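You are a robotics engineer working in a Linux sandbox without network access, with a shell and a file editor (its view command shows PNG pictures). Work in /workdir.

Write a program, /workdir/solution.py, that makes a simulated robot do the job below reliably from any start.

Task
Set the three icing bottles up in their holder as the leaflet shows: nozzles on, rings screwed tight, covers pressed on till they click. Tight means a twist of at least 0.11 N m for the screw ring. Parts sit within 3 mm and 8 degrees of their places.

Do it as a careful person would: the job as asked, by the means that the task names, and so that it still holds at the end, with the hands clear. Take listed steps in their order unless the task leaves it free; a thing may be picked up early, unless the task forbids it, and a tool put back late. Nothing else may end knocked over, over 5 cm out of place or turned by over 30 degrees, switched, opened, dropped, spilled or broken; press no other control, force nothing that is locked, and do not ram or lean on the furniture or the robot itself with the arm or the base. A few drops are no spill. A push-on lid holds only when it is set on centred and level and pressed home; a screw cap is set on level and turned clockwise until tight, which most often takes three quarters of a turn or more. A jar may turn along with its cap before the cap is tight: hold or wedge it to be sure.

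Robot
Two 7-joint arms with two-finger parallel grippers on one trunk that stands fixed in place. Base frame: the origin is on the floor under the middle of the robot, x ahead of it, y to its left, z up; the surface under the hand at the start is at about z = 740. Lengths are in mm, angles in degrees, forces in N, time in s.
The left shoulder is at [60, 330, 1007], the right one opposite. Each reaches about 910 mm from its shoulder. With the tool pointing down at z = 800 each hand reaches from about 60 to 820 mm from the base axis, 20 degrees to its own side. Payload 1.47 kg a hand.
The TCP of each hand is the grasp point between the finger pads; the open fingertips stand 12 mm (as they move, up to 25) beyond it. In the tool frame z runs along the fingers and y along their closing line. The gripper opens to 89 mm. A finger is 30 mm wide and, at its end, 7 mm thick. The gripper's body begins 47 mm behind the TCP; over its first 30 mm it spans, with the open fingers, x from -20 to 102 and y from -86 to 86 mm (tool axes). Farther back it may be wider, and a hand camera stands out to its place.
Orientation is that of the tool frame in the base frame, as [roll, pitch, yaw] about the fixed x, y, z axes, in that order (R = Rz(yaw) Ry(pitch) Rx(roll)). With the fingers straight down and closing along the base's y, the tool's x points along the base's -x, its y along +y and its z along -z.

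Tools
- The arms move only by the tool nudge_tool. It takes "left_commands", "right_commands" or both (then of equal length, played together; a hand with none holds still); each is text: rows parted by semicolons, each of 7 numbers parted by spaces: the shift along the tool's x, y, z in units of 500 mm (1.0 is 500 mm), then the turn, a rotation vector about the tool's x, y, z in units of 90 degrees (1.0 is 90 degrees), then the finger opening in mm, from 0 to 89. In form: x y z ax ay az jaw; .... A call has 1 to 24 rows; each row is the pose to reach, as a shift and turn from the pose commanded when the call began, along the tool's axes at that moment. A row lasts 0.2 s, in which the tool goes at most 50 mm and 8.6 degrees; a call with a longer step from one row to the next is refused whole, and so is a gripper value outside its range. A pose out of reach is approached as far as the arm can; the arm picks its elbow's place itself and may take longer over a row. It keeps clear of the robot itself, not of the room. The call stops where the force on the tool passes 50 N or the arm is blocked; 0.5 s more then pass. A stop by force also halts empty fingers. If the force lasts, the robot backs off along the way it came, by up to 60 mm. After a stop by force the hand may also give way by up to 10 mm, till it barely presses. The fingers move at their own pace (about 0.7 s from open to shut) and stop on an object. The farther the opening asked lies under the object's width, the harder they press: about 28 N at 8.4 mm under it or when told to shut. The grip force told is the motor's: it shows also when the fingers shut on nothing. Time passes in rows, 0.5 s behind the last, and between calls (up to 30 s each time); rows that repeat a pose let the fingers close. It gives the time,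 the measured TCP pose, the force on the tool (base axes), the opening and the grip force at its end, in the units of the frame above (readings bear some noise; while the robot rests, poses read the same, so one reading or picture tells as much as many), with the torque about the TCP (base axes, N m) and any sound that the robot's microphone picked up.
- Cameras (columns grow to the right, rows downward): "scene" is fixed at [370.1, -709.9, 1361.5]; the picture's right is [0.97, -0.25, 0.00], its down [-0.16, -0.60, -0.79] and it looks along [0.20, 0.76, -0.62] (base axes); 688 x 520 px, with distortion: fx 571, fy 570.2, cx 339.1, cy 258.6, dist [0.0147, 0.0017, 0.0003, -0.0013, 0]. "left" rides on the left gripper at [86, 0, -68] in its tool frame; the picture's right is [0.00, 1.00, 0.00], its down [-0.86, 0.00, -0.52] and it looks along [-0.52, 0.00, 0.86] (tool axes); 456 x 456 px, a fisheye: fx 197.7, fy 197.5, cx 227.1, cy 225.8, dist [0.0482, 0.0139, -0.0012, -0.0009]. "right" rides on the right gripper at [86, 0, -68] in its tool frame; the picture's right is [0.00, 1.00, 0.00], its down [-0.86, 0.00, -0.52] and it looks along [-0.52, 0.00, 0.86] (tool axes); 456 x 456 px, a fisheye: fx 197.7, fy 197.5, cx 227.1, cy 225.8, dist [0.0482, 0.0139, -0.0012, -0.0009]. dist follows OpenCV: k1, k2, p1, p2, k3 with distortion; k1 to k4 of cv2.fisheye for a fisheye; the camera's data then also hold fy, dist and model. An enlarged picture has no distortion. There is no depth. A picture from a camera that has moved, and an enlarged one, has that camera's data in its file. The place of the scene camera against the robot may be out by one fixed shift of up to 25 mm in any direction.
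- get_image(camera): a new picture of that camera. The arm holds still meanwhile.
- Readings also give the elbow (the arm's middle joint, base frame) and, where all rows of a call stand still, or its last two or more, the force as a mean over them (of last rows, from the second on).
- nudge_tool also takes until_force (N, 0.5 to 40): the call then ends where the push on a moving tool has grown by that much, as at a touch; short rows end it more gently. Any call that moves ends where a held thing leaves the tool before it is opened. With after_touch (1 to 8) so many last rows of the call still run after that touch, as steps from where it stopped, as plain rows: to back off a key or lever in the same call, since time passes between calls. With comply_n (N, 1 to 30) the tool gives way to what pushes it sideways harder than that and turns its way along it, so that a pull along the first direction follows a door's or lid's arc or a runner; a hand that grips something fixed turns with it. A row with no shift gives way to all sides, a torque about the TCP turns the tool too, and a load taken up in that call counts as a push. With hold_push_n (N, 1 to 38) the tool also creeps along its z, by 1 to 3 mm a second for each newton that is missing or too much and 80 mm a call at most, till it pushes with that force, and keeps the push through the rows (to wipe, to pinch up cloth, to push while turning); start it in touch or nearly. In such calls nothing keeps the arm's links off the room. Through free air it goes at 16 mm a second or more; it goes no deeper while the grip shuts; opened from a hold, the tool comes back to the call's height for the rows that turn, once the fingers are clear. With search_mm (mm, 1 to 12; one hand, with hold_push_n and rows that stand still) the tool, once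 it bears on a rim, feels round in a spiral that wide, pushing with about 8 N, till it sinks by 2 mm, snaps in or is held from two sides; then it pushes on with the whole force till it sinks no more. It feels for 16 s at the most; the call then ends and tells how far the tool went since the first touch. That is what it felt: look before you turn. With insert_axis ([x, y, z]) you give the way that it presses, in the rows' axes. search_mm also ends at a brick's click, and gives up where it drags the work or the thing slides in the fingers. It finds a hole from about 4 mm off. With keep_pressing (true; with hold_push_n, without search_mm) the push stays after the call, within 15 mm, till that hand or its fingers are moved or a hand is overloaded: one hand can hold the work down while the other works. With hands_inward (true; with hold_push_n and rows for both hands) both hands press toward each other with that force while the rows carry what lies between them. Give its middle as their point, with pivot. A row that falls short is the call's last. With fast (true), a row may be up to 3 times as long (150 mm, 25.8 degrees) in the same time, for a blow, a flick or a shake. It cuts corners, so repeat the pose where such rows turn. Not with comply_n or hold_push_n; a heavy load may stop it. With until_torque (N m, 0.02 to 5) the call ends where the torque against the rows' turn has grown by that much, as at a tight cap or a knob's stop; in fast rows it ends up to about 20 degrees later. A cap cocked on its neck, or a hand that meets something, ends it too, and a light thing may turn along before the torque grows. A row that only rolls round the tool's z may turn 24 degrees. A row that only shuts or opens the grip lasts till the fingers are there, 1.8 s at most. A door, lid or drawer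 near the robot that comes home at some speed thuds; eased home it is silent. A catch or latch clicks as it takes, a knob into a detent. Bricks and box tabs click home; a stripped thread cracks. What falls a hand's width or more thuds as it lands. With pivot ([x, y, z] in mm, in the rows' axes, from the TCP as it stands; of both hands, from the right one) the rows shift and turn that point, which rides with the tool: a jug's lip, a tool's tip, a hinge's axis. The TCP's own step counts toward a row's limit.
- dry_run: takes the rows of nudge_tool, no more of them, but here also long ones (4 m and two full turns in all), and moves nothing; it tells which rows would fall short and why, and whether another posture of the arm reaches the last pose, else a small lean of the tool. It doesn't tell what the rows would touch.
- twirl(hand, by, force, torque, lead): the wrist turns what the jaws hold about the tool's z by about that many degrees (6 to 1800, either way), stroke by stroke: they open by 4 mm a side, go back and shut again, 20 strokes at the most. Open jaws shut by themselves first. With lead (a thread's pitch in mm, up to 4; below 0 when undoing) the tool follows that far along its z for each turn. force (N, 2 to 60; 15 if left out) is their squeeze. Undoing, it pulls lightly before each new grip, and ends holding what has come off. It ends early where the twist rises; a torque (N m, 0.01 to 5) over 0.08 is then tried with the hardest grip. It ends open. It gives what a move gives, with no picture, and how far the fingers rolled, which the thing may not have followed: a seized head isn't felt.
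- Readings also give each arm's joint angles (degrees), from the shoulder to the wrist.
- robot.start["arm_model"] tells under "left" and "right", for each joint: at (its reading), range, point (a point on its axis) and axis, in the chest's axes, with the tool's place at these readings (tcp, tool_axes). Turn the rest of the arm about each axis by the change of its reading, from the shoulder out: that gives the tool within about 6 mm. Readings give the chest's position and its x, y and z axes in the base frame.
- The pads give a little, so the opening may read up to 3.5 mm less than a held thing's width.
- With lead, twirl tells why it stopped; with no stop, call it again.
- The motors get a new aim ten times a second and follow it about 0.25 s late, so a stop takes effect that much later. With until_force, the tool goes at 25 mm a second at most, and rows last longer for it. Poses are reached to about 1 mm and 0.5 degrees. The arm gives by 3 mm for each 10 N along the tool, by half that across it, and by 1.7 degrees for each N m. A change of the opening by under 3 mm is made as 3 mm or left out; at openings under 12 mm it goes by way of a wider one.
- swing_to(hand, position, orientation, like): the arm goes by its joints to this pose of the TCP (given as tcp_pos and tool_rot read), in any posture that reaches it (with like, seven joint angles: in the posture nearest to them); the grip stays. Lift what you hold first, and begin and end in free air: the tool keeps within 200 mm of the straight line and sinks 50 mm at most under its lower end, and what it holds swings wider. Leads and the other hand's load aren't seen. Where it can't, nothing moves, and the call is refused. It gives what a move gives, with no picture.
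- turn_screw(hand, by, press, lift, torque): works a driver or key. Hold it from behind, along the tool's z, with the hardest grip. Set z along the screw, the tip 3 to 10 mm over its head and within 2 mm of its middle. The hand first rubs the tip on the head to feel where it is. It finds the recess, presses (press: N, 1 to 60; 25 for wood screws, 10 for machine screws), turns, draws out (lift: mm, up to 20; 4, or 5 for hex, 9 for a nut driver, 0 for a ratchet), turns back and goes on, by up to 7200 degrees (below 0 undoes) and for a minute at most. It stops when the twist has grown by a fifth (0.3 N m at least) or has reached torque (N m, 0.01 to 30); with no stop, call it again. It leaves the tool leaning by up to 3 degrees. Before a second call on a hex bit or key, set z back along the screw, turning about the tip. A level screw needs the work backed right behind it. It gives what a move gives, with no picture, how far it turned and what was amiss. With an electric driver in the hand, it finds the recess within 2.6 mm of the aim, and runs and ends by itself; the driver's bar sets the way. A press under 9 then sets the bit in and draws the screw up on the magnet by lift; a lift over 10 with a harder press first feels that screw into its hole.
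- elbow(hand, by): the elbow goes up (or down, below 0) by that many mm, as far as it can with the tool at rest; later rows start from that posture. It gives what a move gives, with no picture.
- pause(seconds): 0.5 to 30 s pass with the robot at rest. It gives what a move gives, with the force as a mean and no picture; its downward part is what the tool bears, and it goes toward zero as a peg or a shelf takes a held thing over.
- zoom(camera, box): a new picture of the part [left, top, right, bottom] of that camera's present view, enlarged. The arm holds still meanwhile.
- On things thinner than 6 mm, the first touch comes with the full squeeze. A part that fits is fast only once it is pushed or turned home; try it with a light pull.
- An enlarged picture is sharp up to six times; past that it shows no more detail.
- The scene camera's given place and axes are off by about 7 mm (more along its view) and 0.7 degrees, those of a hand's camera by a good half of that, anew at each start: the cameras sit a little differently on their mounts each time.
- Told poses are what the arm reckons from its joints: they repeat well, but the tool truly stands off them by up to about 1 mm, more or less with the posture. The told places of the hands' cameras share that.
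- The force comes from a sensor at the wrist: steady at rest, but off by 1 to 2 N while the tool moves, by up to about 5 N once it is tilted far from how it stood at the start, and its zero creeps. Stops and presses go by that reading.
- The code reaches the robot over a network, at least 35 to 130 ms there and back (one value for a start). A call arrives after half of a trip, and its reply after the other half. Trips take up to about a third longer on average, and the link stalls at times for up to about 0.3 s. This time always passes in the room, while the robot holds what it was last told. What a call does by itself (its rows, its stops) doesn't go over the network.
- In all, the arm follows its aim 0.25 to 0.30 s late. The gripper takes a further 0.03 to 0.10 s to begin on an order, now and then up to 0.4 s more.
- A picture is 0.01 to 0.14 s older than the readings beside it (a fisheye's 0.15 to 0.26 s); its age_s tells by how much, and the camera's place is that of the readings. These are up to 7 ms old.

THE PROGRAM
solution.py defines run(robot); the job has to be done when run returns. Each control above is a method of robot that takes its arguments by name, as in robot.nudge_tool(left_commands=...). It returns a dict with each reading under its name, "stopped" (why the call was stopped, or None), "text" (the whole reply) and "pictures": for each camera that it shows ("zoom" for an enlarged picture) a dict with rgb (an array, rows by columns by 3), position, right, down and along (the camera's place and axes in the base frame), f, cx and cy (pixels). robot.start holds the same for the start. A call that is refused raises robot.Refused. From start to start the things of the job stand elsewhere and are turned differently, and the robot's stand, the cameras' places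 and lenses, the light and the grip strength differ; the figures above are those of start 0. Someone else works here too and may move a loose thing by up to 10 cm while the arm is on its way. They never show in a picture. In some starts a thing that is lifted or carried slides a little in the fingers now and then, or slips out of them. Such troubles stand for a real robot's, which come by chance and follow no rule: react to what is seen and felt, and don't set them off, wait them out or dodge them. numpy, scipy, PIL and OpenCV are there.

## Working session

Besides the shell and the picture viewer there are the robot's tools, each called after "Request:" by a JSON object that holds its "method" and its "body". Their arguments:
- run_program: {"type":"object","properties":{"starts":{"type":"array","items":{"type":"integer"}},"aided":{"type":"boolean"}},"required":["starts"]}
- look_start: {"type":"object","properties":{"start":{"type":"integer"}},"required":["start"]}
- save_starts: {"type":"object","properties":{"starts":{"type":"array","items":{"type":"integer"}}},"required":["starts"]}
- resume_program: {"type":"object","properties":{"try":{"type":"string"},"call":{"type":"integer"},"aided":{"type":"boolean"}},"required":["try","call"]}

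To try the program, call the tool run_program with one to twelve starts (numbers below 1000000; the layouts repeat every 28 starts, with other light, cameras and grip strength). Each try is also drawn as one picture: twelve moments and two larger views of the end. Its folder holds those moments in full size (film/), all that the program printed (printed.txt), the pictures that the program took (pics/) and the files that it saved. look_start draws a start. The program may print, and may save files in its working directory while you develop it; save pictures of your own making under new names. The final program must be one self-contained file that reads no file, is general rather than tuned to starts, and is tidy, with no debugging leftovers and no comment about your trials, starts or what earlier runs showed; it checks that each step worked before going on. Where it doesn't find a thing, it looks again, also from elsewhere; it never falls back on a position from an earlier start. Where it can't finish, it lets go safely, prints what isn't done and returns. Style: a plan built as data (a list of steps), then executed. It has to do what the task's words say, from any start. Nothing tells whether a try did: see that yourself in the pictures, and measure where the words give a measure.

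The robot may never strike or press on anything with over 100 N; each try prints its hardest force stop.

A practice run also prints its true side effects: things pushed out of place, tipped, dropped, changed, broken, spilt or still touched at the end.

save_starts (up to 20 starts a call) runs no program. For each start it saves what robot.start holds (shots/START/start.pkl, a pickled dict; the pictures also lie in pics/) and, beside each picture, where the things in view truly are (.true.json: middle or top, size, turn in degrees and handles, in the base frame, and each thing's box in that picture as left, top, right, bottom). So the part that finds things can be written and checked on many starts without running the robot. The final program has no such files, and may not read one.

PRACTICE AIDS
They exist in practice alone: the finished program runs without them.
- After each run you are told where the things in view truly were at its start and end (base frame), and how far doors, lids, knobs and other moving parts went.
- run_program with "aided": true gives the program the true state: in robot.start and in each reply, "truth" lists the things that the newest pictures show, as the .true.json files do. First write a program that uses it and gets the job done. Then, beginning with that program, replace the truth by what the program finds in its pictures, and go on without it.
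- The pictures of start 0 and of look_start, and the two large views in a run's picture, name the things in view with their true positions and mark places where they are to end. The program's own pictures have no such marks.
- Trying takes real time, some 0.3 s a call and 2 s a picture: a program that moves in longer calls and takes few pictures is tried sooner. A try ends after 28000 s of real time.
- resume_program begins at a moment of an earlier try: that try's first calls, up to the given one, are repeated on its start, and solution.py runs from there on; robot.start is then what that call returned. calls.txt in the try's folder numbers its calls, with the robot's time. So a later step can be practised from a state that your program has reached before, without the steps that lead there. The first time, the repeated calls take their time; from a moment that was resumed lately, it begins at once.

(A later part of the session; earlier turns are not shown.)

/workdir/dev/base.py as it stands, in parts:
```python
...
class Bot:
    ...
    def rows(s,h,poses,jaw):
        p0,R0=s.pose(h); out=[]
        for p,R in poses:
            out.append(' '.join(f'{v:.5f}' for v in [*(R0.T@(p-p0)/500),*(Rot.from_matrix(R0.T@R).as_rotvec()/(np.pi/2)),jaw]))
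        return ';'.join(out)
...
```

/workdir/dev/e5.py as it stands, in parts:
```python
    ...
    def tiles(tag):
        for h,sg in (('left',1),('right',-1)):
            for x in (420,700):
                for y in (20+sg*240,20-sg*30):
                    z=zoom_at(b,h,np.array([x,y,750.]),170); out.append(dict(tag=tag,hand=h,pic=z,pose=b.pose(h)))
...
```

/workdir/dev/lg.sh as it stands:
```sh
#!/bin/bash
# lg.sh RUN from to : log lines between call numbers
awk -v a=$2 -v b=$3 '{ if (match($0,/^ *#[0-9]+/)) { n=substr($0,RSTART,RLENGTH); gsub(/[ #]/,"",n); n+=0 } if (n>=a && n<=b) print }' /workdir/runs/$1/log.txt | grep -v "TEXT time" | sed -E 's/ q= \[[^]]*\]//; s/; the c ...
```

Request:
{"method": "run_program", "body": {"starts": [113,114,115,116,117,118,119,120,121,122,123,124], "aided": false}}

```text
start 113: the program ran to its end; ended at 838 s after 584 calls; force stops 0; side effects: none; picture: runs/031_start113/film.png
truly, at the start (base frame, mm): bottle holder middle [648.0, -85.0, 755.0], turned -90.0 degrees; icing bottle middle [353.0, 107.0, 791.0], turned 120.0 degrees; round nozzle middle [471.0, 150.0, 758.0], turned -74.0 degrees; icing bottle middle [566.0, 88.0, 791.0], turned 111.0 degrees; star nozzle middle [775.0, -10.0, 759.0], turned 76.0 degrees; icing bottle middle [764.0, 117.0, 791.0], turned 53.0 degrees; grass nozzle middle [661.0, -310.0, 756.0], turned 64.0 degrees; screw ring middle [521.0, -126.0, 753.0], turned -102.0 degrees; nozzle cover middle [466.0, -279.0, 756.0], turned 154.0 degrees; screw ring middle [496.0, -211.0, 753.0], turned 84.0 degrees; nozzle cover middle [479.0, 59.0, 756.0], turned -154.0 degrees; screw ring middle [768.0, -69.0, 753.0], turned -102.0 degrees; nozzle cover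 middle [558.0, -233.0, 756.0], turned 69.0 degrees; folded blue t-shirt middle [588.0, 370.0, 771.0], turned -89.0 degrees; stitch wheel middle [568.0, -428.0, 763.0], turned -90.0 degrees; folded blue t-shirt middle [598.0, 374.0, 750.0], turned -91.0 degrees
truly, at the end (base frame, mm): bottle holder middle [646.0, -84.0, 755.0], turned -90.0 degrees; icing bottle middle [646.0, 1.0, 797.0], turned 93.0 degrees; round nozzle middle [646.0, 1.0, 856.0], turned -132.0 degrees; icing bottle middle [645.0, -84.0, 797.0], turned 49.0 degrees; star nozzle middle [646.0, -84.0, 857.0], turned -89.0 degrees; icing bottle middle [645.0, -169.0, 797.0], turned -152.0 degrees; grass nozzle middle [645.0, -169.0, 854.0], turned -122.0 degrees; screw ring middle [646.0, 1.0, 836.0], turned 125.0 degrees; nozzle cover middle [646.0, 1.0, 864.0], turned 170.0 degrees; screw ring middle [645.0, -84.0, 836.0], turned 36.0 degrees; nozzle cover middle [645.0, -84.0, 864.0], turned 85.0 degrees; screw ring middle [645.0, -169.0, 836.0], turned 86.0 degrees; nozzle cover middle [645.0, -169.0, 864.0], turned 172.0 degrees; edge wheel middle [568.0, -512.0, 763.0], turned -90.0 degrees; stitch wheel middle [568.0, -428.0, 763.0], turned -90.0 degrees; folded blue t-shirt middle [588.0, 370.0, 771.0], turned -89.0 degrees
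mount red bottle: the red bottle is not in the fingers as it should be
mount red cover: the red cover can't be put down from this grip
All done.

start 114: the program ran to its end; ended at 751 s after 503 calls; force stops 0; side effects: none; picture: runs/031_start114/film.png
truly, at the start (base frame, mm): bottle holder middle [607.0, 10.0, 755.0], turned -89.0 degrees; icing bottle middle [691.0, 41.0, 791.0], turned 84.0 degrees; round nozzle middle [422.0, 203.0, 758.0], turned -37.0 degrees; icing bottle middle [730.0, 272.0, 791.0], turned -16.0 degrees; star nozzle middle [700.0, 188.0, 759.0], turned -66.0 degrees; icing bottle middle [510.0, 193.0, 791.0], turned -31.0 degrees; grass nozzle middle [612.0, 227.0, 756.0], turned -58.0 degrees; screw ring middle [496.0, -239.0, 753.0], turned -87.0 degrees; nozzle cover middle [495.0, -120.0, 756.0], turned 19.0 degrees; screw ring middle [468.0, 42.0, 753.0], turned 149.0 degrees; nozzle cover middle [708.0, -82.0, 756.0], turned -116.0 degrees; screw ring middle [409.0, -111.0, 753.0], turned -90.0 degrees; nozzle cover middle [702.0, -209.0, 756.0], turned 158.0 degrees; wavy wheel middle [608.0, -328.0, 763.0], turned -90.0 degrees; stitch wheel middle [518.0, -328.0, 763.0], turned -90.0 degrees; stitch wheel middle [698.0, -328.0, 763.0], turned -90.0 degrees
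truly, at the end (base frame, mm): bottle holder middle [605.0, 10.0, 755.0], turned -90.0 degrees; icing bottle middle [605.0, 96.0, 797.0], turned -18.0 degrees; round nozzle middle [604.0, 96.0, 856.0], turned -65.0 degrees; icing bottle middle [605.0, 10.0, 797.0], turned 79.0 degrees; star nozzle middle [605.0, 10.0, 857.0], turned -1.0 degrees; icing bottle middle [604.0, -75.0, 797.0], turned 163.0 degrees; grass nozzle middle [604.0, -76.0, 854.0], turned 150.0 degrees; screw ring middle [605.0, 96.0, 836.0], turned -175.0 degrees; nozzle cover middle [605.0, 96.0, 864.0], turned -160.0 degrees; screw ring middle [605.0, 10.0, 836.0], turned -55.0 degrees; nozzle cover middle [605.0, 10.0, 864.0], turned 162.0 degrees; screw ring middle [604.0, -75.0, 836.0], turned -165.0 degrees; nozzle cover middle [604.0, -75.0, 864.0], turned 171.0 degrees; folded blue t-shirt middle [538.0, 471.0, 771.0], turned -89.0 degrees; edge wheel middle [518.0, -412.0, 763.0], turned -90.0 degrees; folded blue t-shirt middle [548.0, 475.0, 750.0], turned -91.0 degrees
mount red round: the round nozzle is not where it was
All done.

start 115: the program ran to its end; ended at 821 s after 544 calls; force stops 0; side effects: none; picture: runs/031_start115/film.png
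truly, at the start (base frame, mm): bottle holder middle [593.0, -41.0, 755.0], turned -93.0 degrees; icing bottle middle [689.0, 213.0, 791.0], turned 19.0 degrees; round nozzle middle [489.0, 25.0, 758.0], turned -41.0 degrees; icing bottle middle [407.0, 160.0, 791.0], turned 35.0 degrees; star nozzle middle [732.0, 121.0, 759.0], turned 113.0 degrees; icing bottle middle [496.0, 176.0, 791.0], turned -34.0 degrees; grass nozzle middle [578.0, 135.0, 756.0], turned 172.0 degrees; screw ring middle [718.0, -19.0, 753.0], turned -26.0 degrees; nozzle cover middle [725.0, -100.0, 756.0], turned -67.0 degrees; screw ring middle [562.0, -217.0, 753.0], turned -54.0 degrees; nozzle cover middle [480.0, -129.0, 756.0], turned 129.0 degrees; screw ring middle [428.0, 78.0, 753.0], turned -179.0 degrees; nozzle cover middle [376.0, -92.0, 756.0], turned -19.0 degrees; stitch wheel middle [518.0, -378.0, 763.0], turned -90.0 degrees; folded blue t-shirt middle [538.0, 421.0, 771.0], turned -89.0 degrees; wavy wheel middle [608.0, -378.0, 763.0], turned -90.0 degrees
truly, at the end (base frame, mm): bottle holder middle [592.0, -42.0, 755.0], turned -94.0 degrees; icing bottle middle [597.0, 42.0, 797.0], turned -103.0 degrees; round nozzle middle [597.0, 42.0, 856.0], turned -165.0 degrees; icing bottle middle [591.0, -43.0, 797.0], turned -91.0 degrees; star nozzle middle [591.0, -42.0, 857.0], turned -58.0 degrees; icing bottle middle [586.0, -126.0, 797.0], turned -171.0 degrees; grass nozzle middle [586.0, -127.0, 854.0], turned 49.0 degrees; screw ring middle [597.0, 42.0, 836.0], turned -121.0 degrees; nozzle cover middle [597.0, 42.0, 864.0], turned 136.0 degrees; screw ring middle [591.0, -43.0, 836.0], turned 137.0 degrees; nozzle cover middle [591.0, -43.0, 864.0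], turned 156.0 degrees; screw ring middle [586.0, -126.0, 836.0], turned -85.0 degrees; nozzle cover middle [586.0, -126.0, 864.0], turned -155.0 degrees; edge wheel middle [518.0, -462.0, 763.0], turned -90.0 degrees; folded blue t-shirt middle [538.0, 421.0, 771.0], turned -89.0 degrees; stitch wheel middle [518.0, -378.0, 763.0], turned -90.0 degrees
truly, parts that move: light switch rocker turns from -7 (shut) to 7 (open) degrees: 7 at the start, 7 to 7 on the way, 7 at the end
mount red ring: the red ring is not in the fingers as it should be
mount green ring: the green ring is not in the fingers as it should be
All done.

start 116: the program ran to its end; ended at 727 s after 477 calls; force stops 0; side effects: none; picture: runs/031_start116/film.png
truly, at the start (base frame, mm): bottle holder middle [658.0, 4.0, 755.0], turned -88.0 degrees; icing bottle middle [410.0, -47.0, 791.0], turned -120.0 degrees; round nozzle middle [750.0, 83.0, 758.0], turned 97.0 degrees; icing bottle middle [432.0, 43.0, 791.0], turned 81.0 degrees; star nozzle middle [502.0, 256.0, 759.0], turned 63.0 degrees; icing bottle middle [742.0, 189.0, 791.0], turned 73.0 degrees; grass nozzle middle [456.0, 175.0, 756.0], turned 86.0 degrees; screw ring middle [556.0, -235.0, 753.0], turned -127.0 degrees; nozzle cover middle [549.0, -89.0, 756.0], turned 66.0 degrees; screw ring middle [769.0, -201.0, 753.0], turned 19.0 degrees; nozzle cover middle [471.0, -140.0, 756.0], turned 8.0 degrees; screw ring middle [567.0, 45.0, 753.0], turned -142.0 degrees; nozzle cover middle [637.0, -186.0, 756.0], turned 169.0 degrees; folded blue t-shirt middle [588.0, 471.0, 771.0], turned -89.0 degrees; stitch wheel middle [568.0, -328.0, 763.0], turned -90.0 degrees; folded blue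 t-shirt middle [598.0, 475.0, 750.0], turned -91.0 degrees
truly, at the end (base frame, mm): bottle holder middle [659.0, 3.0, 755.0], turned -89.0 degrees; icing bottle middle [658.0, 88.0, 797.0], turned 174.0 degrees; round nozzle middle [657.0, 88.0, 856.0], turned -28.0 degrees; icing bottle middle [660.0, 3.0, 797.0], turned -134.0 degrees; star nozzle middle [660.0, 3.0, 857.0], turned 14.0 degrees; icing bottle middle [662.0, -81.0, 797.0], turned -126.0 degrees; grass nozzle middle [662.0, -82.0, 854.0], turned -38.0 degrees; screw ring middle [658.0, 88.0, 836.0], turned 77.0 degrees; nozzle cover middle [658.0, 88.0, 864.0], turned 173.0 degrees; screw ring middle [660.0, 3.0, 836.0], turned -106.0 degrees; nozzle cover middle [660.0, 3.0, 864.0], turned -160.0 degrees; screw ring middle [662.0, -81.0, 836.0], turned -175.0 degrees; nozzle cover middle [662.0, -81.0, 864.0], turned 163.0 degrees; folded blue t-shirt middle [588.0, 471.0, 771.0], turned -89.0 degrees; edge wheel middle [568.0, -412.0, 763.0], turned -90.0 degrees; folded blue t-shirt middle [598.0, 475.0, 750.0], turned -91.0 degrees
All done.

start 117: the program ran to its end; ended at 767 s after 475 calls; force stops 0; side effects: none; picture: runs/031_start117/film.png
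truly, at the start (base frame, mm): bottle holder middle [474.0, 21.0, 755.0], turned -44.0 degrees; icing bottle middle [663.0, 151.0, 791.0], turned 102.0 degrees; round nozzle middle [705.0, 231.0, 758.0], turned 75.0 degrees; icing bottle middle [723.0, -124.0, 791.0], turned -59.0 degrees; star nozzle middle [784.0, -24.0, 759.0], turned -24.0 degrees; icing bottle middle [601.0, 250.0, 791.0], turned 160.0 degrees; grass nozzle middle [531.0, 279.0, 756.0], turned -83.0 degrees; screw ring middle [399.0, -189.0, 753.0], turned 47.0 degrees; nozzle cover middle [495.0, -139.0, 756.0], turned 161.0 degrees; screw ring middle [575.0, -193.0, 753.0], turned -36.0 degrees; nozzle cover middle [708.0, 44.0, 756.0], turned -24.0 degrees; screw ring middle [709.0, -197.0, 753.0], turned -95.0 degrees; nozzle cover middle [817.0, -192.0, 756.0], turned 62.0 degrees; stitch wheel middle [618.0, -328.0, 763.0], turned -90.0 degrees; edge wheel middle [618.0, -412.0, 763.0], turned -90.0 degrees; folded blue t-shirt middle [638.0, 471.0, 771.0], turned -89.0 degrees
truly, at the end (base frame, mm): bottle holder middle [470.0, 18.0, 755.0], turned -40.0 degrees; icing bottle middle [405.0, 74.0, 797.0], turned -31.0 degrees; round nozzle middle [406.0, 74.0, 856.0], turned -93.0 degrees; icing bottle middle [469.0, 19.0, 797.0], turned 118.0 degrees; star nozzle middle [470.0, 19.0, 857.0], turned -133.0 degrees; icing bottle middle [535.0, -36.0, 797.0], turned -43.0 degrees; grass nozzle middle [535.0, -36.0, 854.0], turned 132.0 degrees; screw ring middle [405.0, 74.0, 836.0], turned -179.0 degrees; nozzle cover middle [405.0, 74.0, 864.0], turned -129.0 degrees; screw ring middle [469.0, 19.0, 836.0], turned 80.0 degrees; nozzle cover middle [469.0, 19.0, 864.0], turned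 38.0 degrees; screw ring middle [535.0, -36.0, 836.0], turned -29.0 degrees; nozzle cover middle [535.0, -36.0, 864.0], turned 88.0 degrees; folded blue t-shirt middle [638.0, 471.0, 771.0], turned -89.0 degrees; edge wheel middle [618.0, -412.0, 763.0], turned -90.0 degrees
All done.

start 118: the program ran to its end; ended at 825 s after 529 calls; force stops 0; side effects: none; picture: runs/031_start118/film.png
truly, at the start (base frame, mm): bottle holder middle [590.0, -51.0, 755.0], turned -92.0 degrees; icing bottle middle [454.0, 137.0, 791.0], turned -78.0 degrees; round nozzle middle [418.0, 58.0, 758.0], turned -87.0 degrees; icing bottle middle [689.0, 215.0, 791.0], turned -40.0 degrees; star nozzle middle [364.0, 167.0, 759.0], turned 27.0 degrees; icing bottle middle [541.0, 172.0, 791.0], turned 35.0 degrees; grass nozzle middle [620.0, 153.0, 756.0], turned -89.0 degrees; screw ring middle [417.0, -32.0, 753.0], turned 173.0 degrees; nozzle cover middle [701.0, -28.0, 756.0], turned -5.0 degrees; screw ring middle [488.0, -44.0, 753.0], turned 103.0 degrees; nozzle cover middle [652.0, -251.0, 756.0], turned 126.0 degrees; screw ring middle [393.0, -205.0, 753.0], turned -44.0 degrees; nozzle cover middle [718.0, -176.0, 756.0], turned 36.0 degrees; folded blue t-shirt middle [538.0, 421.0, 771.0], turned -89.0 degrees; stitch wheel middle [518.0, -378.0, 763.0], turned -90.0 degrees; folded blue t-shirt middle [548.0, 425.0, 750.0], turned -91.0 degrees
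truly, at the end (base frame, mm): bottle holder middle [591.0, -51.0, 755.0], turned -91.0 degrees; icing bottle middle [593.0, 33.0, 797.0], turned 92.0 degrees; round nozzle middle [593.0, 33.0, 856.0], turned 99.0 degrees; icing bottle middle [590.0, -52.0, 797.0], turned 174.0 degrees; star nozzle middle [591.0, -52.0, 857.0], turned -75.0 degrees; icing bottle middle [589.0, -136.0, 797.0], turned -53.0 degrees; grass nozzle middle [589.0, -135.0, 854.0], turned 168.0 degrees; screw ring middle [593.0, 33.0, 836.0], turned -62.0 degrees; nozzle cover middle [593.0, 33.0, 864.0], turned 135.0 degrees; screw ring middle [590.0, -52.0, 836.0], turned -41.0 degrees; nozzle cover middle [590.0, -52.0, 864.0], turned 171.0 degrees; screw ring middle [589.0, -136.0, 836.0], turned -87.0 degrees; nozzle cover middle [589.0, -136.0, 864.0], turned -145.0 degrees; edge wheel middle [518.0, -462.0, 763.0], turned -90.0 degrees; folded blue t-shirt middle [538.0, 421.0, 771.0], turned -89.0 degrees; stitch wheel middle [518.0, -378.0, 763.0], turned -90.0 degrees
truly, parts that move: light switch rocker turns from -7 (shut) to 7 (open) degrees: 7 at the start, 7 to 7 on the way, 7 at the end
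mount blue ring: the blue ring is not in the fingers as it should be
All done.

start 119: the program ran to its end; ended at 720 s after 477 calls; force stops 0; side effects: none; picture: runs/031_start119/film.png
truly, at the start (base frame, mm): bottle holder middle [519.0, 165.0, 755.0], turned 8.0 degrees; icing bottle middle [395.0, -25.0, 791.0], turned -96.0 degrees; round nozzle middle [573.0, 268.0, 758.0], turned -97.0 degrees; icing bottle middle [741.0, 273.0, 791.0], turned 58.0 degrees; star nozzle middle [777.0, -92.0, 759.0], turned 127.0 degrees; icing bottle middle [339.0, 213.0, 791.0], turned -117.0 degrees; grass nozzle middle [721.0, 92.0, 756.0], turned -150.0 degrees; screw ring middle [664.0, 6.0, 753.0], turned 137.0 degrees; nozzle cover middle [585.0, -8.0, 756.0], turned 30.0 degrees; screw ring middle [474.0, 39.0, 753.0], turned -92.0 degrees; nozzle cover middle [420.0, -173.0, 756.0], turned 51.0 degrees; screw ring middle [646.0, -128.0, 753.0], turned -78.0 degrees; nozzle cover middle [505.0, -128.0, 756.0], turned -39.0 degrees; folded blue t-shirt middle [588.0, 470.0, 771.0], turned -89.0 degrees; folded blue t-shirt middle [598.0, 474.0, 750.0], turned -91.0 degrees
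truly, at the end (base frame, mm): bottle holder middle [517.0, 163.0, 755.0], turned 7.0 degrees; icing bottle middle [432.0, 152.0, 797.0], turned 141.0 degrees; round nozzle middle [432.0, 152.0, 856.0], turned 152.0 degrees; icing bottle middle [517.0, 163.0, 797.0], turned -145.0 degrees; star nozzle middle [517.0, 163.0, 857.0], turned -31.0 degrees; icing bottle middle [601.0, 175.0, 797.0], turned 119.0 degrees; grass nozzle middle [601.0, 175.0, 854.0], turned 74.0 degrees; screw ring middle [432.0, 152.0, 836.0], turned 0.0 degrees; nozzle cover middle [432.0, 152.0, 864.0], turned -111.0 degrees; screw ring middle [517.0, 163.0, 836.0], turned 154.0 degrees; nozzle cover middle [517.0, 163.0, 864.0], turned -84.0 degrees; screw ring middle [601.0, 175.0, 836.0], turned 157.0 degrees; nozzle cover middle [601.0, 175.0, 864.0], turned -68.0 degrees; folded blue t-shirt middle [588.0, 470.0, 771.0], turned -89.0 degrees; edge wheel middle [568.0, -412.0, 763.0], turned -90.0 degrees; folded blue t-shirt middle [598.0, 474.0, 750.0], turned -91.0 degrees
truly, parts that move: light switch rocker turns from -7 (shut) to 7 (open) degrees: 7 at the start, 7 to 7 on the way, 7 at the end
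mount green grass: the grass nozzle is not where it was
All done.

start 120: the program ran to its end; ended at 813 s after 549 calls; force stops 0; side effects: none; picture: runs/031_start120/film.png
truly, at the start (base frame, mm): bottle holder middle [674.0, -96.0, 755.0], turned -90.0 degrees; icing bottle middle [497.0, 68.0, 791.0], turned -135.0 degrees; round nozzle middle [788.0, 159.0, 758.0], turned 137.0 degrees; icing bottle middle [689.0, 149.0, 791.0], turned 67.0 degrees; star nozzle middle [591.0, -14.0, 759.0], turned 152.0 degrees; icing bottle middle [612.0, 116.0, 791.0], turned 73.0 degrees; grass nozzle middle [428.0, 63.0, 756.0], turned 149.0 degrees; screw ring middle [533.0, -77.0, 753.0], turned 101.0 degrees; nozzle cover middle [458.0, -336.0, 756.0], turned 90.0 degrees; screw ring middle [772.0, -14.0, 753.0], turned 175.0 degrees; nozzle cover middle [447.0, -46.0, 756.0], turned 56.0 degrees; screw ring middle [425.0, -123.0, 753.0], turned 132.0 degrees; nozzle cover middle [511.0, -176.0, 756.0], turned -155.0 degrees; stitch wheel middle [568.0, -428.0, 763.0], turned -90.0 degrees; folded blue t-shirt middle [588.0, 371.0, 771.0], turned -89.0 degrees; wavy wheel middle [658.0, -428.0, 763.0], turned -90.0 degrees
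truly, at the end (base frame, mm): bottle holder middle [674.0, -95.0, 755.0], turned -91.0 degrees; icing bottle middle [676.0, -10.0, 797.0], turned 138.0 degrees; round nozzle middle [676.0, -10.0, 856.0], turned 4.0 degrees; icing bottle middle [675.0, -96.0, 797.0], turned -178.0 degrees; star nozzle middle [674.0, -96.0, 857.0], turned 74.0 degrees; icing bottle middle [674.0, -180.0, 797.0], turned -77.0 degrees; grass nozzle middle [674.0, -180.0, 854.0], turned -31.0 degrees; screw ring middle [676.0, -10.0, 836.0], turned 59.0 degrees; nozzle cover middle [676.0, -10.0, 864.0], turned 152.0 degrees; screw ring middle [675.0, -96.0, 836.0], turned -25.0 degrees; nozzle cover middle [675.0, -96.0, 864.0], turned -118.0 degrees; screw ring middle [674.0, -180.0, 836.0], turned -33.0 degrees; nozzle cover middle [674.0, -180.0, 864.0], turned -176.0 degrees; edge wheel middle [568.0, -512.0, 763.0], turned -90.0 degrees; stitch wheel middle [568.0, -428.0, 763.0], turned -90.0 degrees; folded blue t-shirt middle [588.0, 371.0, 771.0], turned -89.0 degrees
mount blue cover: the blue cover is not in the fingers as it should be
All done.

start 121: the program ran to its end; ended at 716 s after 478 calls; force stops 0; side effects: none; picture: runs/031_start121/film.png
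truly, at the start (base frame, mm): bottle holder middle [482.0, 50.0, 755.0], turned 160.0 degrees; icing bottle middle [751.0, -27.0, 791.0], turned -76.0 degrees; round nozzle middle [661.0, -214.0, 758.0], turned -141.0 degrees; icing bottle middle [763.0, 56.0, 791.0], turned 144.0 degrees; star nozzle middle [660.0, 41.0, 759.0], turned 134.0 degrees; icing bottle middle [665.0, 120.0, 791.0], turned -166.0 degrees; grass nozzle middle [512.0, 182.0, 756.0], turned -4.0 degrees; screw ring middle [524.0, -316.0, 753.0], turned 109.0 degrees; nozzle cover middle [699.0, -307.0, 756.0], turned 176.0 degrees; screw ring middle [556.0, -199.0, 753.0], turned 101.0 degrees; nozzle cover middle [682.0, -128.0, 756.0], turned -5.0 degrees; screw ring middle [444.0, -206.0, 753.0], turned -56.0 degrees; nozzle cover middle [599.0, -118.0, 756.0], turned -28.0 degrees; folded blue t-shirt middle [588.0, 370.0, 771.0], turned -89.0 degrees; stitch wheel middle [568.0, -428.0, 763.0], turned -90.0 degrees; folded blue t-shirt middle [598.0, 374.0, 750.0], turned -91.0 degrees
truly, at the end (base frame, mm): bottle holder middle [481.0, 47.0, 755.0], turned 164.0 degrees; icing bottle middle [562.0, 22.0, 797.0], turned 65.0 degrees; round nozzle middle [562.0, 23.0, 856.0], turned -16.0 degrees; icing bottle middle [482.0, 46.0, 797.0], turned 3.0 degrees; star nozzle middle [482.0, 47.0, 857.0], turned -9.0 degrees; icing bottle middle [400.0, 71.0, 797.0], turned 79.0 degrees; grass nozzle middle [400.0, 71.0, 854.0], turned 136.0 degrees; screw ring middle [562.0, 22.0, 836.0], turned -169.0 degrees; nozzle cover middle [562.0, 22.0, 864.0], turned -98.0 degrees; screw ring middle [482.0, 46.0, 836.0], turned -85.0 degrees; nozzle cover middle [482.0, 46.0, 864.0], turned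 -94.0 degrees; screw ring middle [400.0, 71.0, 836.0], turned 98.0 degrees; nozzle cover middle [400.0, 71.0, 864.0], turned 171.0 degrees; edge wheel middle [568.0, -512.0, 763.0], turned -90.0 degrees; stitch wheel middle [568.0, -428.0, 763.0], turned -90.0 degrees; folded blue t-shirt middle [588.0, 370.0, 771.0], turned -89.0 degrees
mount green grass: the grass nozzle is not where it was
All done.

start 122: the program ran to its end; ended at 865 s after 555 calls; force stops 0; side effects: none; picture: runs/031_start122/film.png
truly, at the start (base frame, mm): bottle holder middle [657.0, -23.0, 755.0], turned 96.0 degrees; icing bottle middle [648.0, 247.0, 791.0], turned 7.0 degrees; round nozzle middle [617.0, 154.0, 758.0], turned 159.0 degrees; icing bottle middle [516.0, 171.0, 791.0], turned 160.0 degrees; star nozzle middle [472.0, 55.0, 759.0], turned 65.0 degrees; icing bottle middle [703.0, 174.0, 791.0], turned 175.0 degrees; grass nozzle middle [568.0, 69.0, 756.0], turned -73.0 degrees; screw ring middle [541.0, -12.0, 753.0], turned 2.0 degrees; nozzle cover middle [467.0, -186.0, 756.0], turned 90.0 degrees; screw ring middle [653.0, -216.0, 753.0], turned 85.0 degrees; nozzle cover middle [469.0, -62.0, 756.0], turned -57.0 degrees; screw ring middle [755.0, 47.0, 753.0], turned -173.0 degrees; nozzle cover middle [778.0, -94.0, 756.0], turned 14.0 degrees; folded blue t-shirt middle [588.0, 471.0, 771.0], turned -89.0 degrees; stitch wheel middle [568.0, -328.0, 763.0], turned -90.0 degrees; folded blue t-shirt middle [598.0, 475.0, 750.0], turned -91.0 degrees
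truly, at the end (base frame, mm): bottle holder middle [657.0, -23.0, 755.0], turned 96.0 degrees; icing bottle middle [667.0, -108.0, 797.0], turned 168.0 degrees; round nozzle middle [667.0, -108.0, 856.0], turned 19.0 degrees; icing bottle middle [657.0, -22.0, 797.0], turned 12.0 degrees; star nozzle middle [657.0, -23.0, 857.0], turned -113.0 degrees; icing bottle middle [647.0, 61.0, 797.0], turned -37.0 degrees; grass nozzle middle [647.0, 62.0, 854.0], turned 59.0 degrees; screw ring middle [667.0, -108.0, 836.0], turned 163.0 degrees; nozzle cover middle [667.0, -108.0, 864.0], turned -173.0 degrees; screw ring middle [657.0, -22.0, 836.0], turned -140.0 degrees; nozzle cover middle [657.0, -22.0, 864.0], turned -170.0 degrees; screw ring middle [647.0, 61.0, 836.0], turned 20.0 degrees; nozzle cover middle [647.0, 61.0, 864.0], turned 126.0 degrees; folded blue t-shirt middle [588.0, 471.0, 771.0], turned -89.0 degrees; edge wheel middle [568.0, -412.0, 763.0], turned -90.0 degrees; folded blue t-shirt middle [598.0, 475.0, 750.0], turned -91.0 degrees
mount blue star: the star nozzle is not where it was
All done.

start 123: the program ran to its end; ended at 772 s after 510 calls; force stops 0; side effects: none; picture: runs/031_start123/film.png
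truly, at the start (base frame, mm): bottle holder middle [642.0, 19.0, 755.0], turned -84.0 degrees; icing bottle middle [747.0, -33.0, 791.0], turned -169.0 degrees; round nozzle middle [743.0, 125.0, 758.0], turned 155.0 degrees; icing bottle middle [674.0, 202.0, 791.0], turned -20.0 degrees; star nozzle middle [532.0, 259.0, 759.0], turned 117.0 degrees; icing bottle middle [473.0, 75.0, 791.0], turned -112.0 degrees; grass nozzle middle [551.0, 197.0, 756.0], turned 7.0 degrees; screw ring middle [765.0, -102.0, 753.0], turned 146.0 degrees; nozzle cover middle [498.0, -25.0, 756.0], turned 79.0 degrees; screw ring middle [547.0, 129.0, 753.0], turned -71.0 degrees; nozzle cover middle [425.0, -43.0, 756.0], turned 88.0 degrees; screw ring middle [724.0, -242.0, 753.0], turned 3.0 degrees; nozzle cover middle [531.0, -135.0, 756.0], turned 163.0 degrees; folded blue t-shirt middle [588.0, 471.0, 771.0], turned -89.0 degrees; folded blue t-shirt middle [598.0, 475.0, 750.0], turned -91.0 degrees; stitch wheel middle [568.0, -328.0, 763.0], turned -90.0 degrees
truly, at the end (base frame, mm): bottle holder middle [641.0, 20.0, 755.0], turned -85.0 degrees; icing bottle middle [633.0, 105.0, 797.0], turned 30.0 degrees; round nozzle middle [634.0, 105.0, 856.0], turned -51.0 degrees; icing bottle middle [641.0, 20.0, 797.0], turned -156.0 degrees; star nozzle middle [641.0, 19.0, 857.0], turned -3.0 degrees; icing bottle middle [650.0, -65.0, 797.0], turned 111.0 degrees; grass nozzle middle [650.0, -65.0, 854.0], turned -100.0 degrees; screw ring middle [633.0, 105.0, 836.0], turned -35.0 degrees; nozzle cover middle [633.0, 105.0, 864.0], turned 163.0 degrees; screw ring middle [641.0, 20.0, 836.0], turned -118.0 degrees; nozzle cover middle [641.0, 20.0, 864.0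], turned -157.0 degrees; screw ring middle [650.0, -65.0, 836.0], turned -149.0 degrees; nozzle cover middle [650.0, -65.0, 864.0], turned -153.0 degrees; folded blue t-shirt middle [588.0, 471.0, 771.0], turned -89.0 degrees; edge wheel middle [568.0, -412.0, 763.0], turned -90.0 degrees; folded blue t-shirt middle [598.0, 475.0, 750.0], turned -91.0 degrees
mount red ring: the red ring is not where it was
All done.

start 124: the program ran to its end; ended at 989 s after 656 calls; force stops 0; side effects: none; picture: runs/031_start124/film.png
truly, at the start (base frame, mm): bottle holder middle [638.0, -99.0, 755.0], turned -9.0 degrees; icing bottle middle [489.0, 15.0, 791.0], turned -95.0 degrees; round nozzle middle [434.0, 81.0, 758.0], turned -74.0 degrees; icing bottle middle [517.0, 87.0, 791.0], turned 37.0 degrees; star nozzle middle [407.0, -37.0, 759.0], turned 97.0 degrees; icing bottle middle [592.0, 145.0, 791.0], turned -159.0 degrees; grass nozzle middle [432.0, 26.0, 756.0], turned -8.0 degrees; screw ring middle [595.0, -262.0, 753.0], turned -25.0 degrees; nozzle cover middle [402.0, -337.0, 756.0], turned 170.0 degrees; screw ring middle [724.0, 69.0, 753.0], turned 112.0 degrees; nozzle cover middle [361.0, -204.0, 756.0], turned 43.0 degrees; screw ring middle [344.0, -18.0, 753.0], turned -58.0 degrees; nozzle cover middle [597.0, 33.0, 756.0], turned 135.0 degrees; folded blue t-shirt middle [538.0, 421.0, 771.0], turned -89.0 degrees; folded blue t-shirt middle [548.0, 425.0, 750.0], turned -91.0 degrees; stitch wheel middle [518.0, -378.0, 763.0], turned -90.0 degrees
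truly, at the end (base frame, mm): bottle holder middle [635.0, -100.0, 755.0], turned -9.0 degrees; icing bottle middle [551.0, -87.0, 797.0], turned 125.0 degrees; round nozzle middle [551.0, -87.0, 856.0], turned 58.0 degrees; icing bottle middle [636.0, -101.0, 797.0], turned -153.0 degrees; star nozzle middle [635.0, -101.0, 857.0], turned -79.0 degrees; icing bottle middle [719.0, -115.0, 797.0], turned -17.0 degrees; grass nozzle middle [719.0, -114.0, 854.0], turned 150.0 degrees; screw ring middle [551.0, -87.0, 836.0], turned -164.0 degrees; nozzle cover middle [551.0, -87.0, 864.0], turned -173.0 degrees; screw ring middle [636.0, -101.0, 836.0], turned -93.0 degrees; nozzle cover middle [636.0, -101.0, 864.0], turned 79.0 degrees; screw ring middle [719.0, -115.0, 836.0], turned 114.0 degrees; nozzle cover middle [719.0, -115.0, 864.0], turned -110.0 degrees; edge wheel middle [518.0, -462.0, 763.0], turned -90.0 degrees; folded blue t-shirt middle [538.0, 421.0, 771.0], turned -89.0 degrees; stitch wheel middle [518.0, -378.0, 763.0], turned -90.0 degrees
mount red cover: the red cover is not in the fingers as it should be
mount red cover: the red cover can't be put down from this grip
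mount red cover: the red cover can't be put down from this grip
mount red cover: the red cover is not in the fingers as it should be
All done.
```

View /workdir/runs/031_start117/film.png

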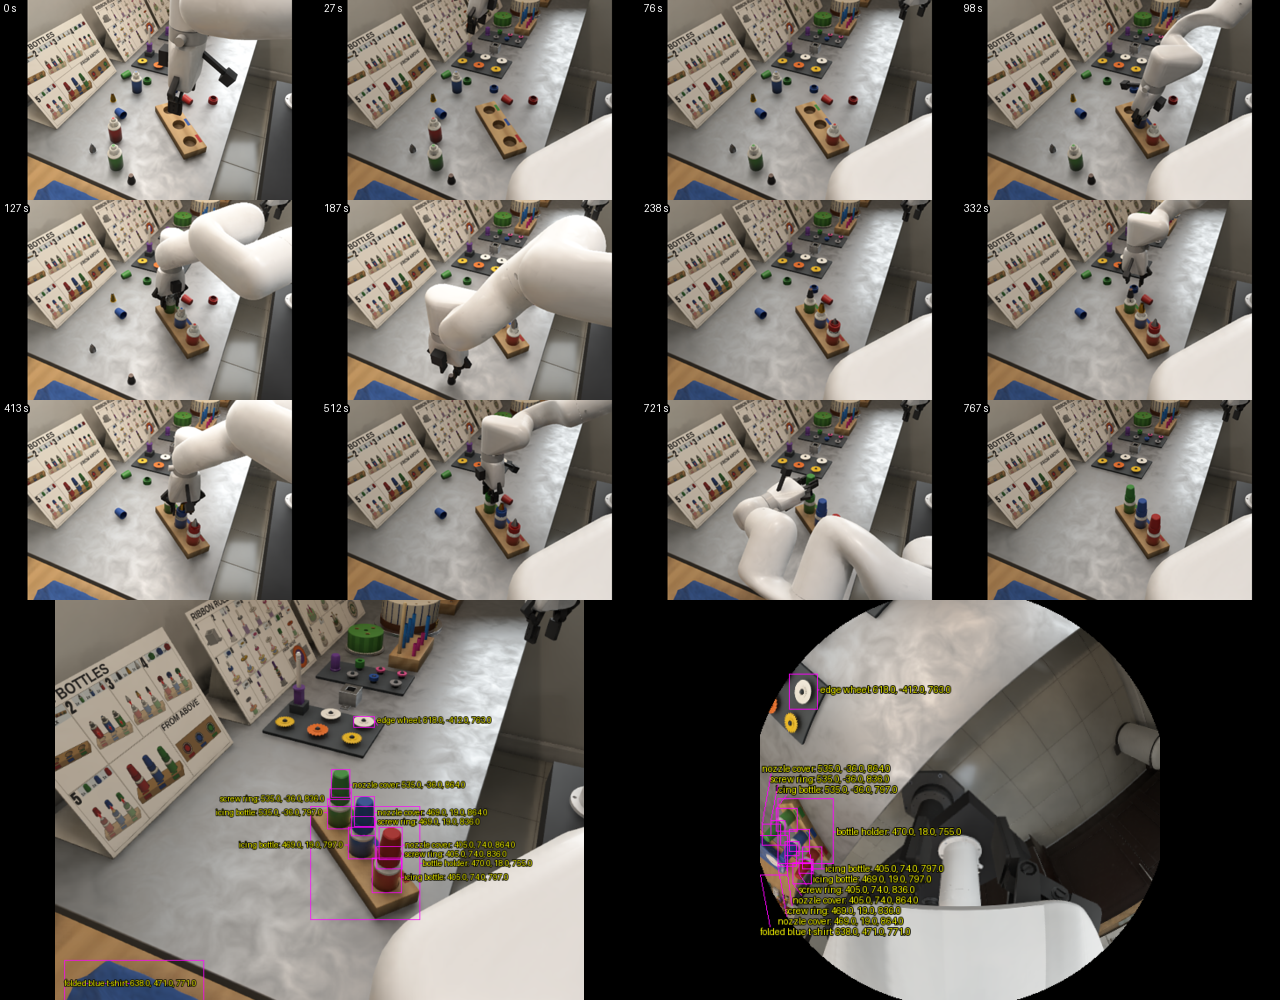

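```bash
cd /workdir; cp solution.py dev/final_031.py; ls runs/031_start117 runs/031_start117/film; ls runs/031_start117/pics | tail -4; ls runs/031_start117/pics | wc -l
```

```text
runs/031_start117:
calls.txt
film
film.png
pics
printed.txt
solution.py

runs/031_start117/film:
00_0s.png
01_27s.png
02_76s.png
03_98s.png
04_127s.png
05_187s.png
06_238s.png
07_332s.png
08_413s.png
09_512s.png
10_721s.png
11_767s.png
522_zoom.json
522_zoom.png
523_zoom.json
523_zoom.png
238
```

```bash
cd /workdir && cat > dev/ends.py <<'EOF'
import sys,glob,cv2,numpy as np
run=sys.argv[1]; tiles=[]
for d in sorted(glob.glob(f'/workdir/runs/{run}_start*')):
    f=sorted(glob.glob(d+'/film/*.png'))[-1]; im=cv2.imread(f)
    im=cv2.resize(im,(480,363),interpolation=cv2.INTER_AREA)
    cv2.putText(im,d.split('start')[-1],(5,22),0,0.8,(0,255,255),2); tiles.append(im)
while len(tiles)%4: tiles.append(tiles[0]*0)
cv2.imwrite('/tmp/m.png',np.vstack([np.hstack(tiles[i:i+4]) for i in range(0,len(tiles),4)]))
EOF
python3 dev/ends.py 031; head -30 runs/031_start124/calls.txt | cut -c1-200; cat runs/031_start124/printed.txt
```

```text
1 3.6 s swing_to
2 4.8 s swing_to
3 4.9 s zoom
4 5.0 s zoom
5 7.1 s swing_to
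6 7.2 s zoom
7 7.3 s zoom
8 11.3 s swing_to
9 11.4 s zoom
10 11.5 s zoom
11 13.2 s swing_to
12 13.2 s zoom
13 13.3 s zoom
14 15.4 s swing_to
15 18.9 s swing_to
16 19.0 s zoom
17 19.1 s zoom
18 21.2 s swing_to
19 21.3 s zoom
20 21.4 s zoom
21 25.4 s swing_to
22 25.5 s zoom
23 25.6 s zoom
24 27.1 s swing_to
25 27.2 s zoom
26 27.3 s zoom
27 46.2 s swing_to
28 46.4 s zoom
29 48.7 s nudge_tool
30 48.8 s zoom
mount red cover: the red cover is not in the fingers as it should be
mount red cover: the red cover can't be put down from this grip
mount red cover: the red cover can't be put down from this grip
mount red cover: the red cover is not in the fingers as it should be
All done.
```

View /tmp/m.png

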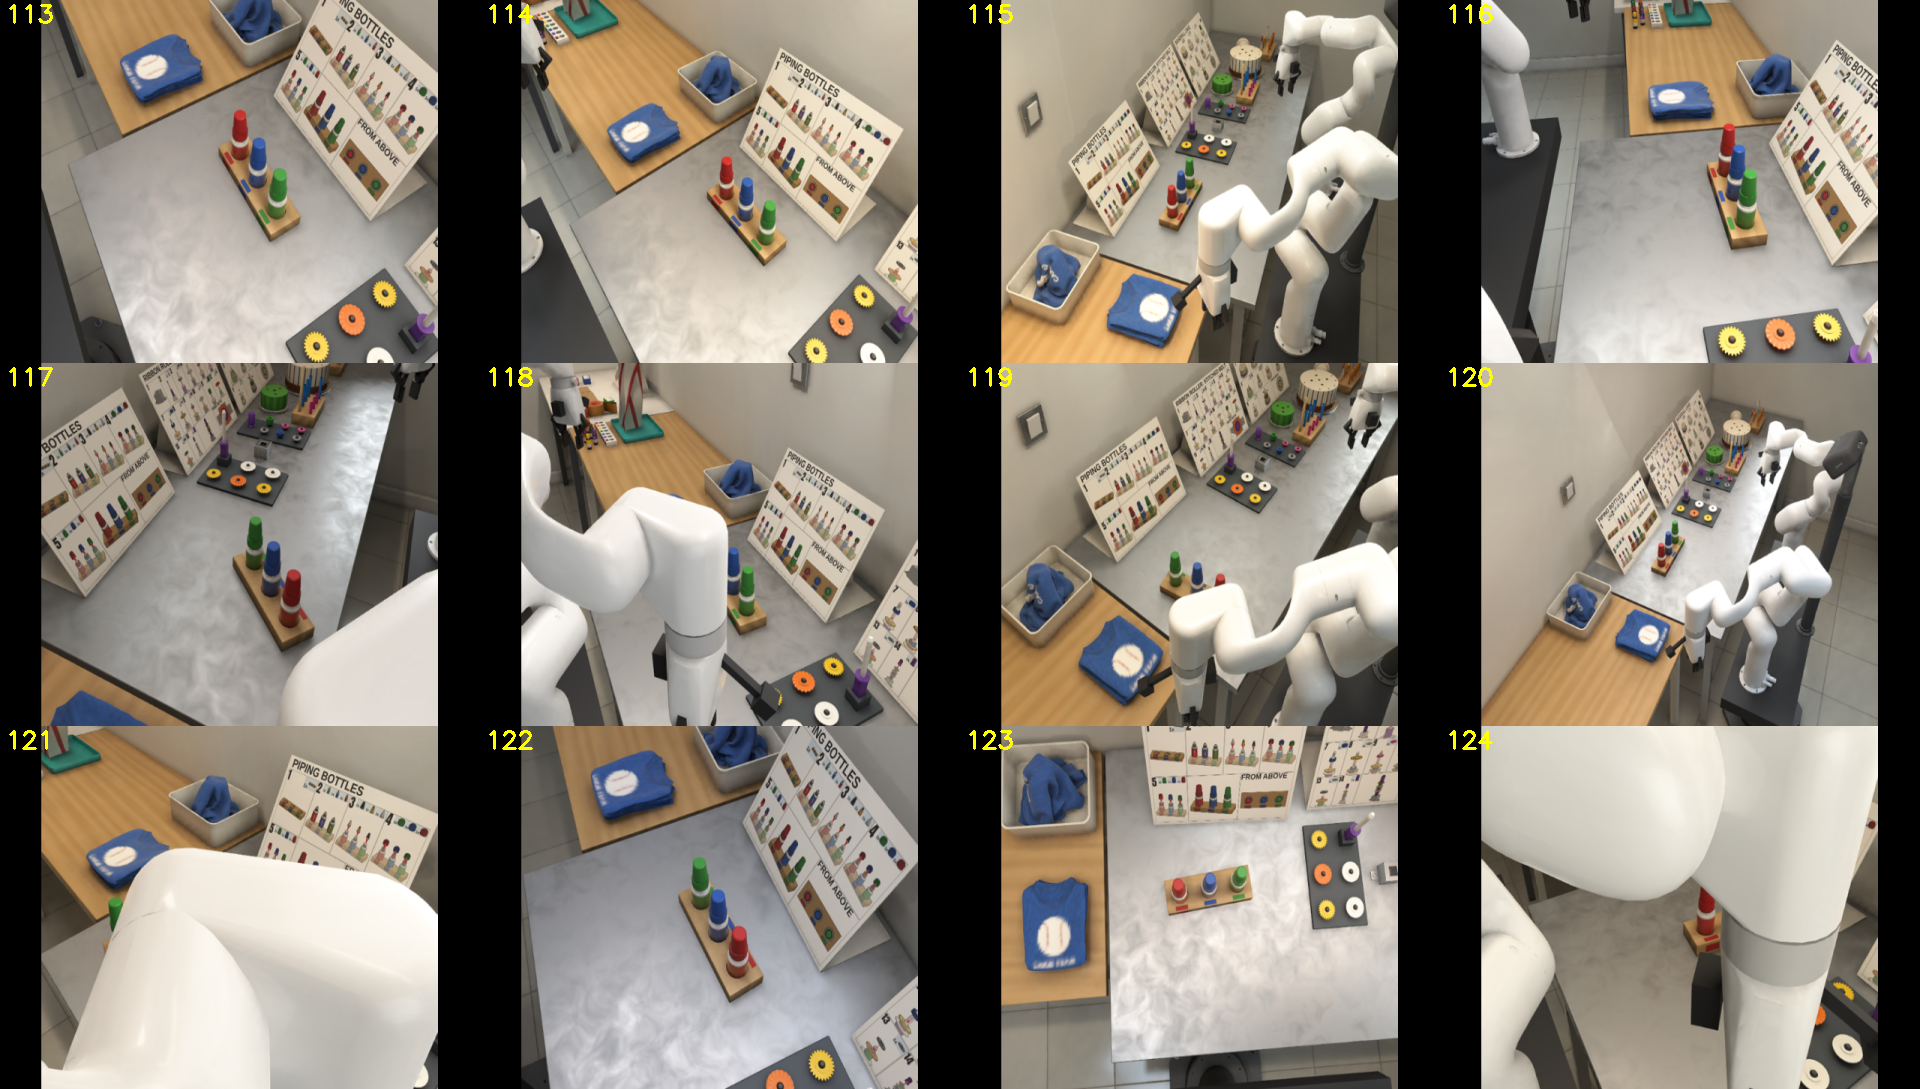

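```bash
cd /workdir && cat > dev/lastpics.py <<'EOF'
import sys,glob,cv2,numpy as np,re
run=sys.argv[1]; rows=[]
for s in sys.argv[2:]:
    fs=sorted(glob.glob(f'/workdir/runs/{run}_start{s}/pics/*zoom.png'),key=lambda f:int(re.findall(r'(\d+)_zoom',f)[0]))
    t=[]
    for f in (fs[-1],fs[-4],fs[-13],fs[-16]):
        im=cv2.resize(cv2.imread(f),(340,340),interpolation=cv2.INTER_AREA); cv2.putText(im,s,(5,22),0,0.8,(0,255,255),2); t.append(im)
    rows.append(np.hstack(t))
cv2.imwrite('/tmp/m.png',np.vstack(rows))
EOF
python3 dev/lastpics.py 031 118 119 121 124; dev/lg.sh 030_start104 348 362 230 | cut -c1-240
```

```text
      #348 568.5 swing r to=[456.5,-96.1,969.1] like=[30,-10,0,131,2,47,-10]  p= [456.1,-96.3,968.6] [-179.9,-11.9,38.5] F= [0.2,0.9,0.7] T= [-0.13,0.03,-0.02] w= 34.5 0.1  
      #349 look r r=150 px=0.71 age=0.183
      -> refind(red cover) like=0.64 moved=[0.1,0.3,0.0] err=[0.2,0.3,-0.6] ttilt=96
      -> refind(green cover) like=0.6 moved=[0.1,-0.1,0.0] err=[-0.2,-0.4,-0.6] ttilt=96
      #350 570.5 nudge r n=5 d=[-31.8,0.3,154.6] a=[0.0,0.1,-0.5] j=47  p= [458.0,-95.4,811.1] [179.8,-11.9,39.1] F= [0.1,0.8,0.7] T= [-0.1,0.02,-0.01] w= 47.1 0.0  
      #351 look r r=47 px=0.21 age=0.19
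      -> refind(red cover) like=0.64 moved=[-0.2,-0.5,0.0] err=[-0.0,-0.2,-0.6] ttilt=96
      #352 571.6 nudge r n=1 d=[-1.8,-0.2,-0.0] a=[0.2,0.1,0.0] j=47  p= [456.3,-96.7,811.2] [-179.9,-12.4,39.0] F= [0.2,0.9,0.7] T= [-0.12,0.03,-0.02] w= 47.1 0.1  
      #353 574.1 nudge r n=9 d=[-8.8,-0.0,41.9] a=[-0.1,-0.4,-0.1] j=47 {'until_force': 6} p= [456.5,-95.6,768.1] [179.8,-11.9,39.0] F= [-0.1,0.6,0.5] T= [-0.09,-0.01,-0.01] w= 47.1 0.1  
    -> reach(red cover,47.4) high by -0.3
    #354 575.4 nudge r n=1 d=[0.0,-0.0,0.0] a=[-0.0,0.0,0.0] j=0  p= [456.4,-95.8,767.9] [179.8,-11.9,39.5] F= [0.2,0.7,0.5] T= [-0.1,0.03,-0.01] w= 33.3 28.2  
    #355 look r r=47 px=0.22 age=0.187
  -> take(red cover) err=[0.5,0.9,-1.5] ttilt=96 tilt=96.4 corr=[2.2,-1.5,-1.1]
  insert() 
    carry(39.0) 
      -> low_way(red cover) [786,788,792,821,885,922,914]
      #356 576.7 nudge r n=1 d=[3.8,0.1,-18.0] a=[-0.0,0.0,-0.0] j=0  p= [456.2,-96.2,786.5] [179.8,-11.9,39.5] F= [-0.2,0.7,0.2] T= [-0.09,-0.03,-0.02] w= 33.3 27.8  
      #357 582.2 nudge r n=24 d=[150.9,-12.8,-68.7] a=[-31.0,-41.8,-81.9] j=0  p= [551.3,-2.2,884.5] [170.4,46.1,117.3] F= [-0.1,0.9,0.9] T= [-0.01,0.04,-0.05] w= 33.3 27.9  
      #358 584.9 nudge r n=10 d=[-6.6,68.9,-24.8] a=[-21.2,-35.8,-17.0] j=0  p= [598.9,46.3,914.5] [179.9,84.4,150.0] F= [0.3,1.1,1.5] T= [0.08,0.18,-0.13] w= 33.3 27.8  
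      -> arm_clear(red cover) True
      #359 585.7 nudge r n=1 d=[9.4,-0.6,0.5] a=[-0.1,-0.1,-0.1] j=0  p= [597.6,46.4,905.0] [-180.0,84.3,150.2] F= [0.9,1.4,2.2] T= [0.11,0.27,-0.2] w= 33.3 27.9  
    #360 look r r=70 px=0.33 age=0.216
    -> refit_held() sup=0.43 moved=[-2.3,0.7,10.3] tool=[-6.5,-0.4,10.4] turn=[-0.1,39.8,-0.4] err=[0.9,-0.6,-1.9] ttilt=38
    -> refind(red ring) like=0.51 moved=[1.8,-2.7,0.0] err=[1.0,-0.9,0.0] ttilt=0
      carry(39.0) 
        TROUBLE in carry(39.0) the red cover can't be put down from this grip 
      TROUBLE in lower(39.0) the red cover can't be put down from this grip 0.51
    TROUBLE in insert() the red cover can't be put down from this grip 
  TROUBLE in mount(red cover) the red cover can't be put down from this grip 
== take_stock() [call 360,t=586]
  let_go() 
    lay_down() 
      carry(20) 
        -> low_way(red cover) [914,917,853,793,793]
        #361 587.3 nudge r n=1 d=[-9.3,0.0,-0.9] a=[0.0,0.0,-0.0] j=0  p= [598.3,45.9,913.9] [-179.5,84.3,150.6] F= [0.7,1.1,1.7] T= [0.09,0.21,-0.16] w= 33.3 27.7  
        #362 590.4 nudge r n=12 d=[128.0,-144.7,-59.9] a=[-25.7,54.7,-16.9] j=0  p= [463.1,-44.0,793.8] [179.6,28.4,179.7] F= [0.1,0.9,0.5] T= [-0.11,0.03,-0.06] w= 33.3 28.6  
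        -> arm_clear(red cover) True
```

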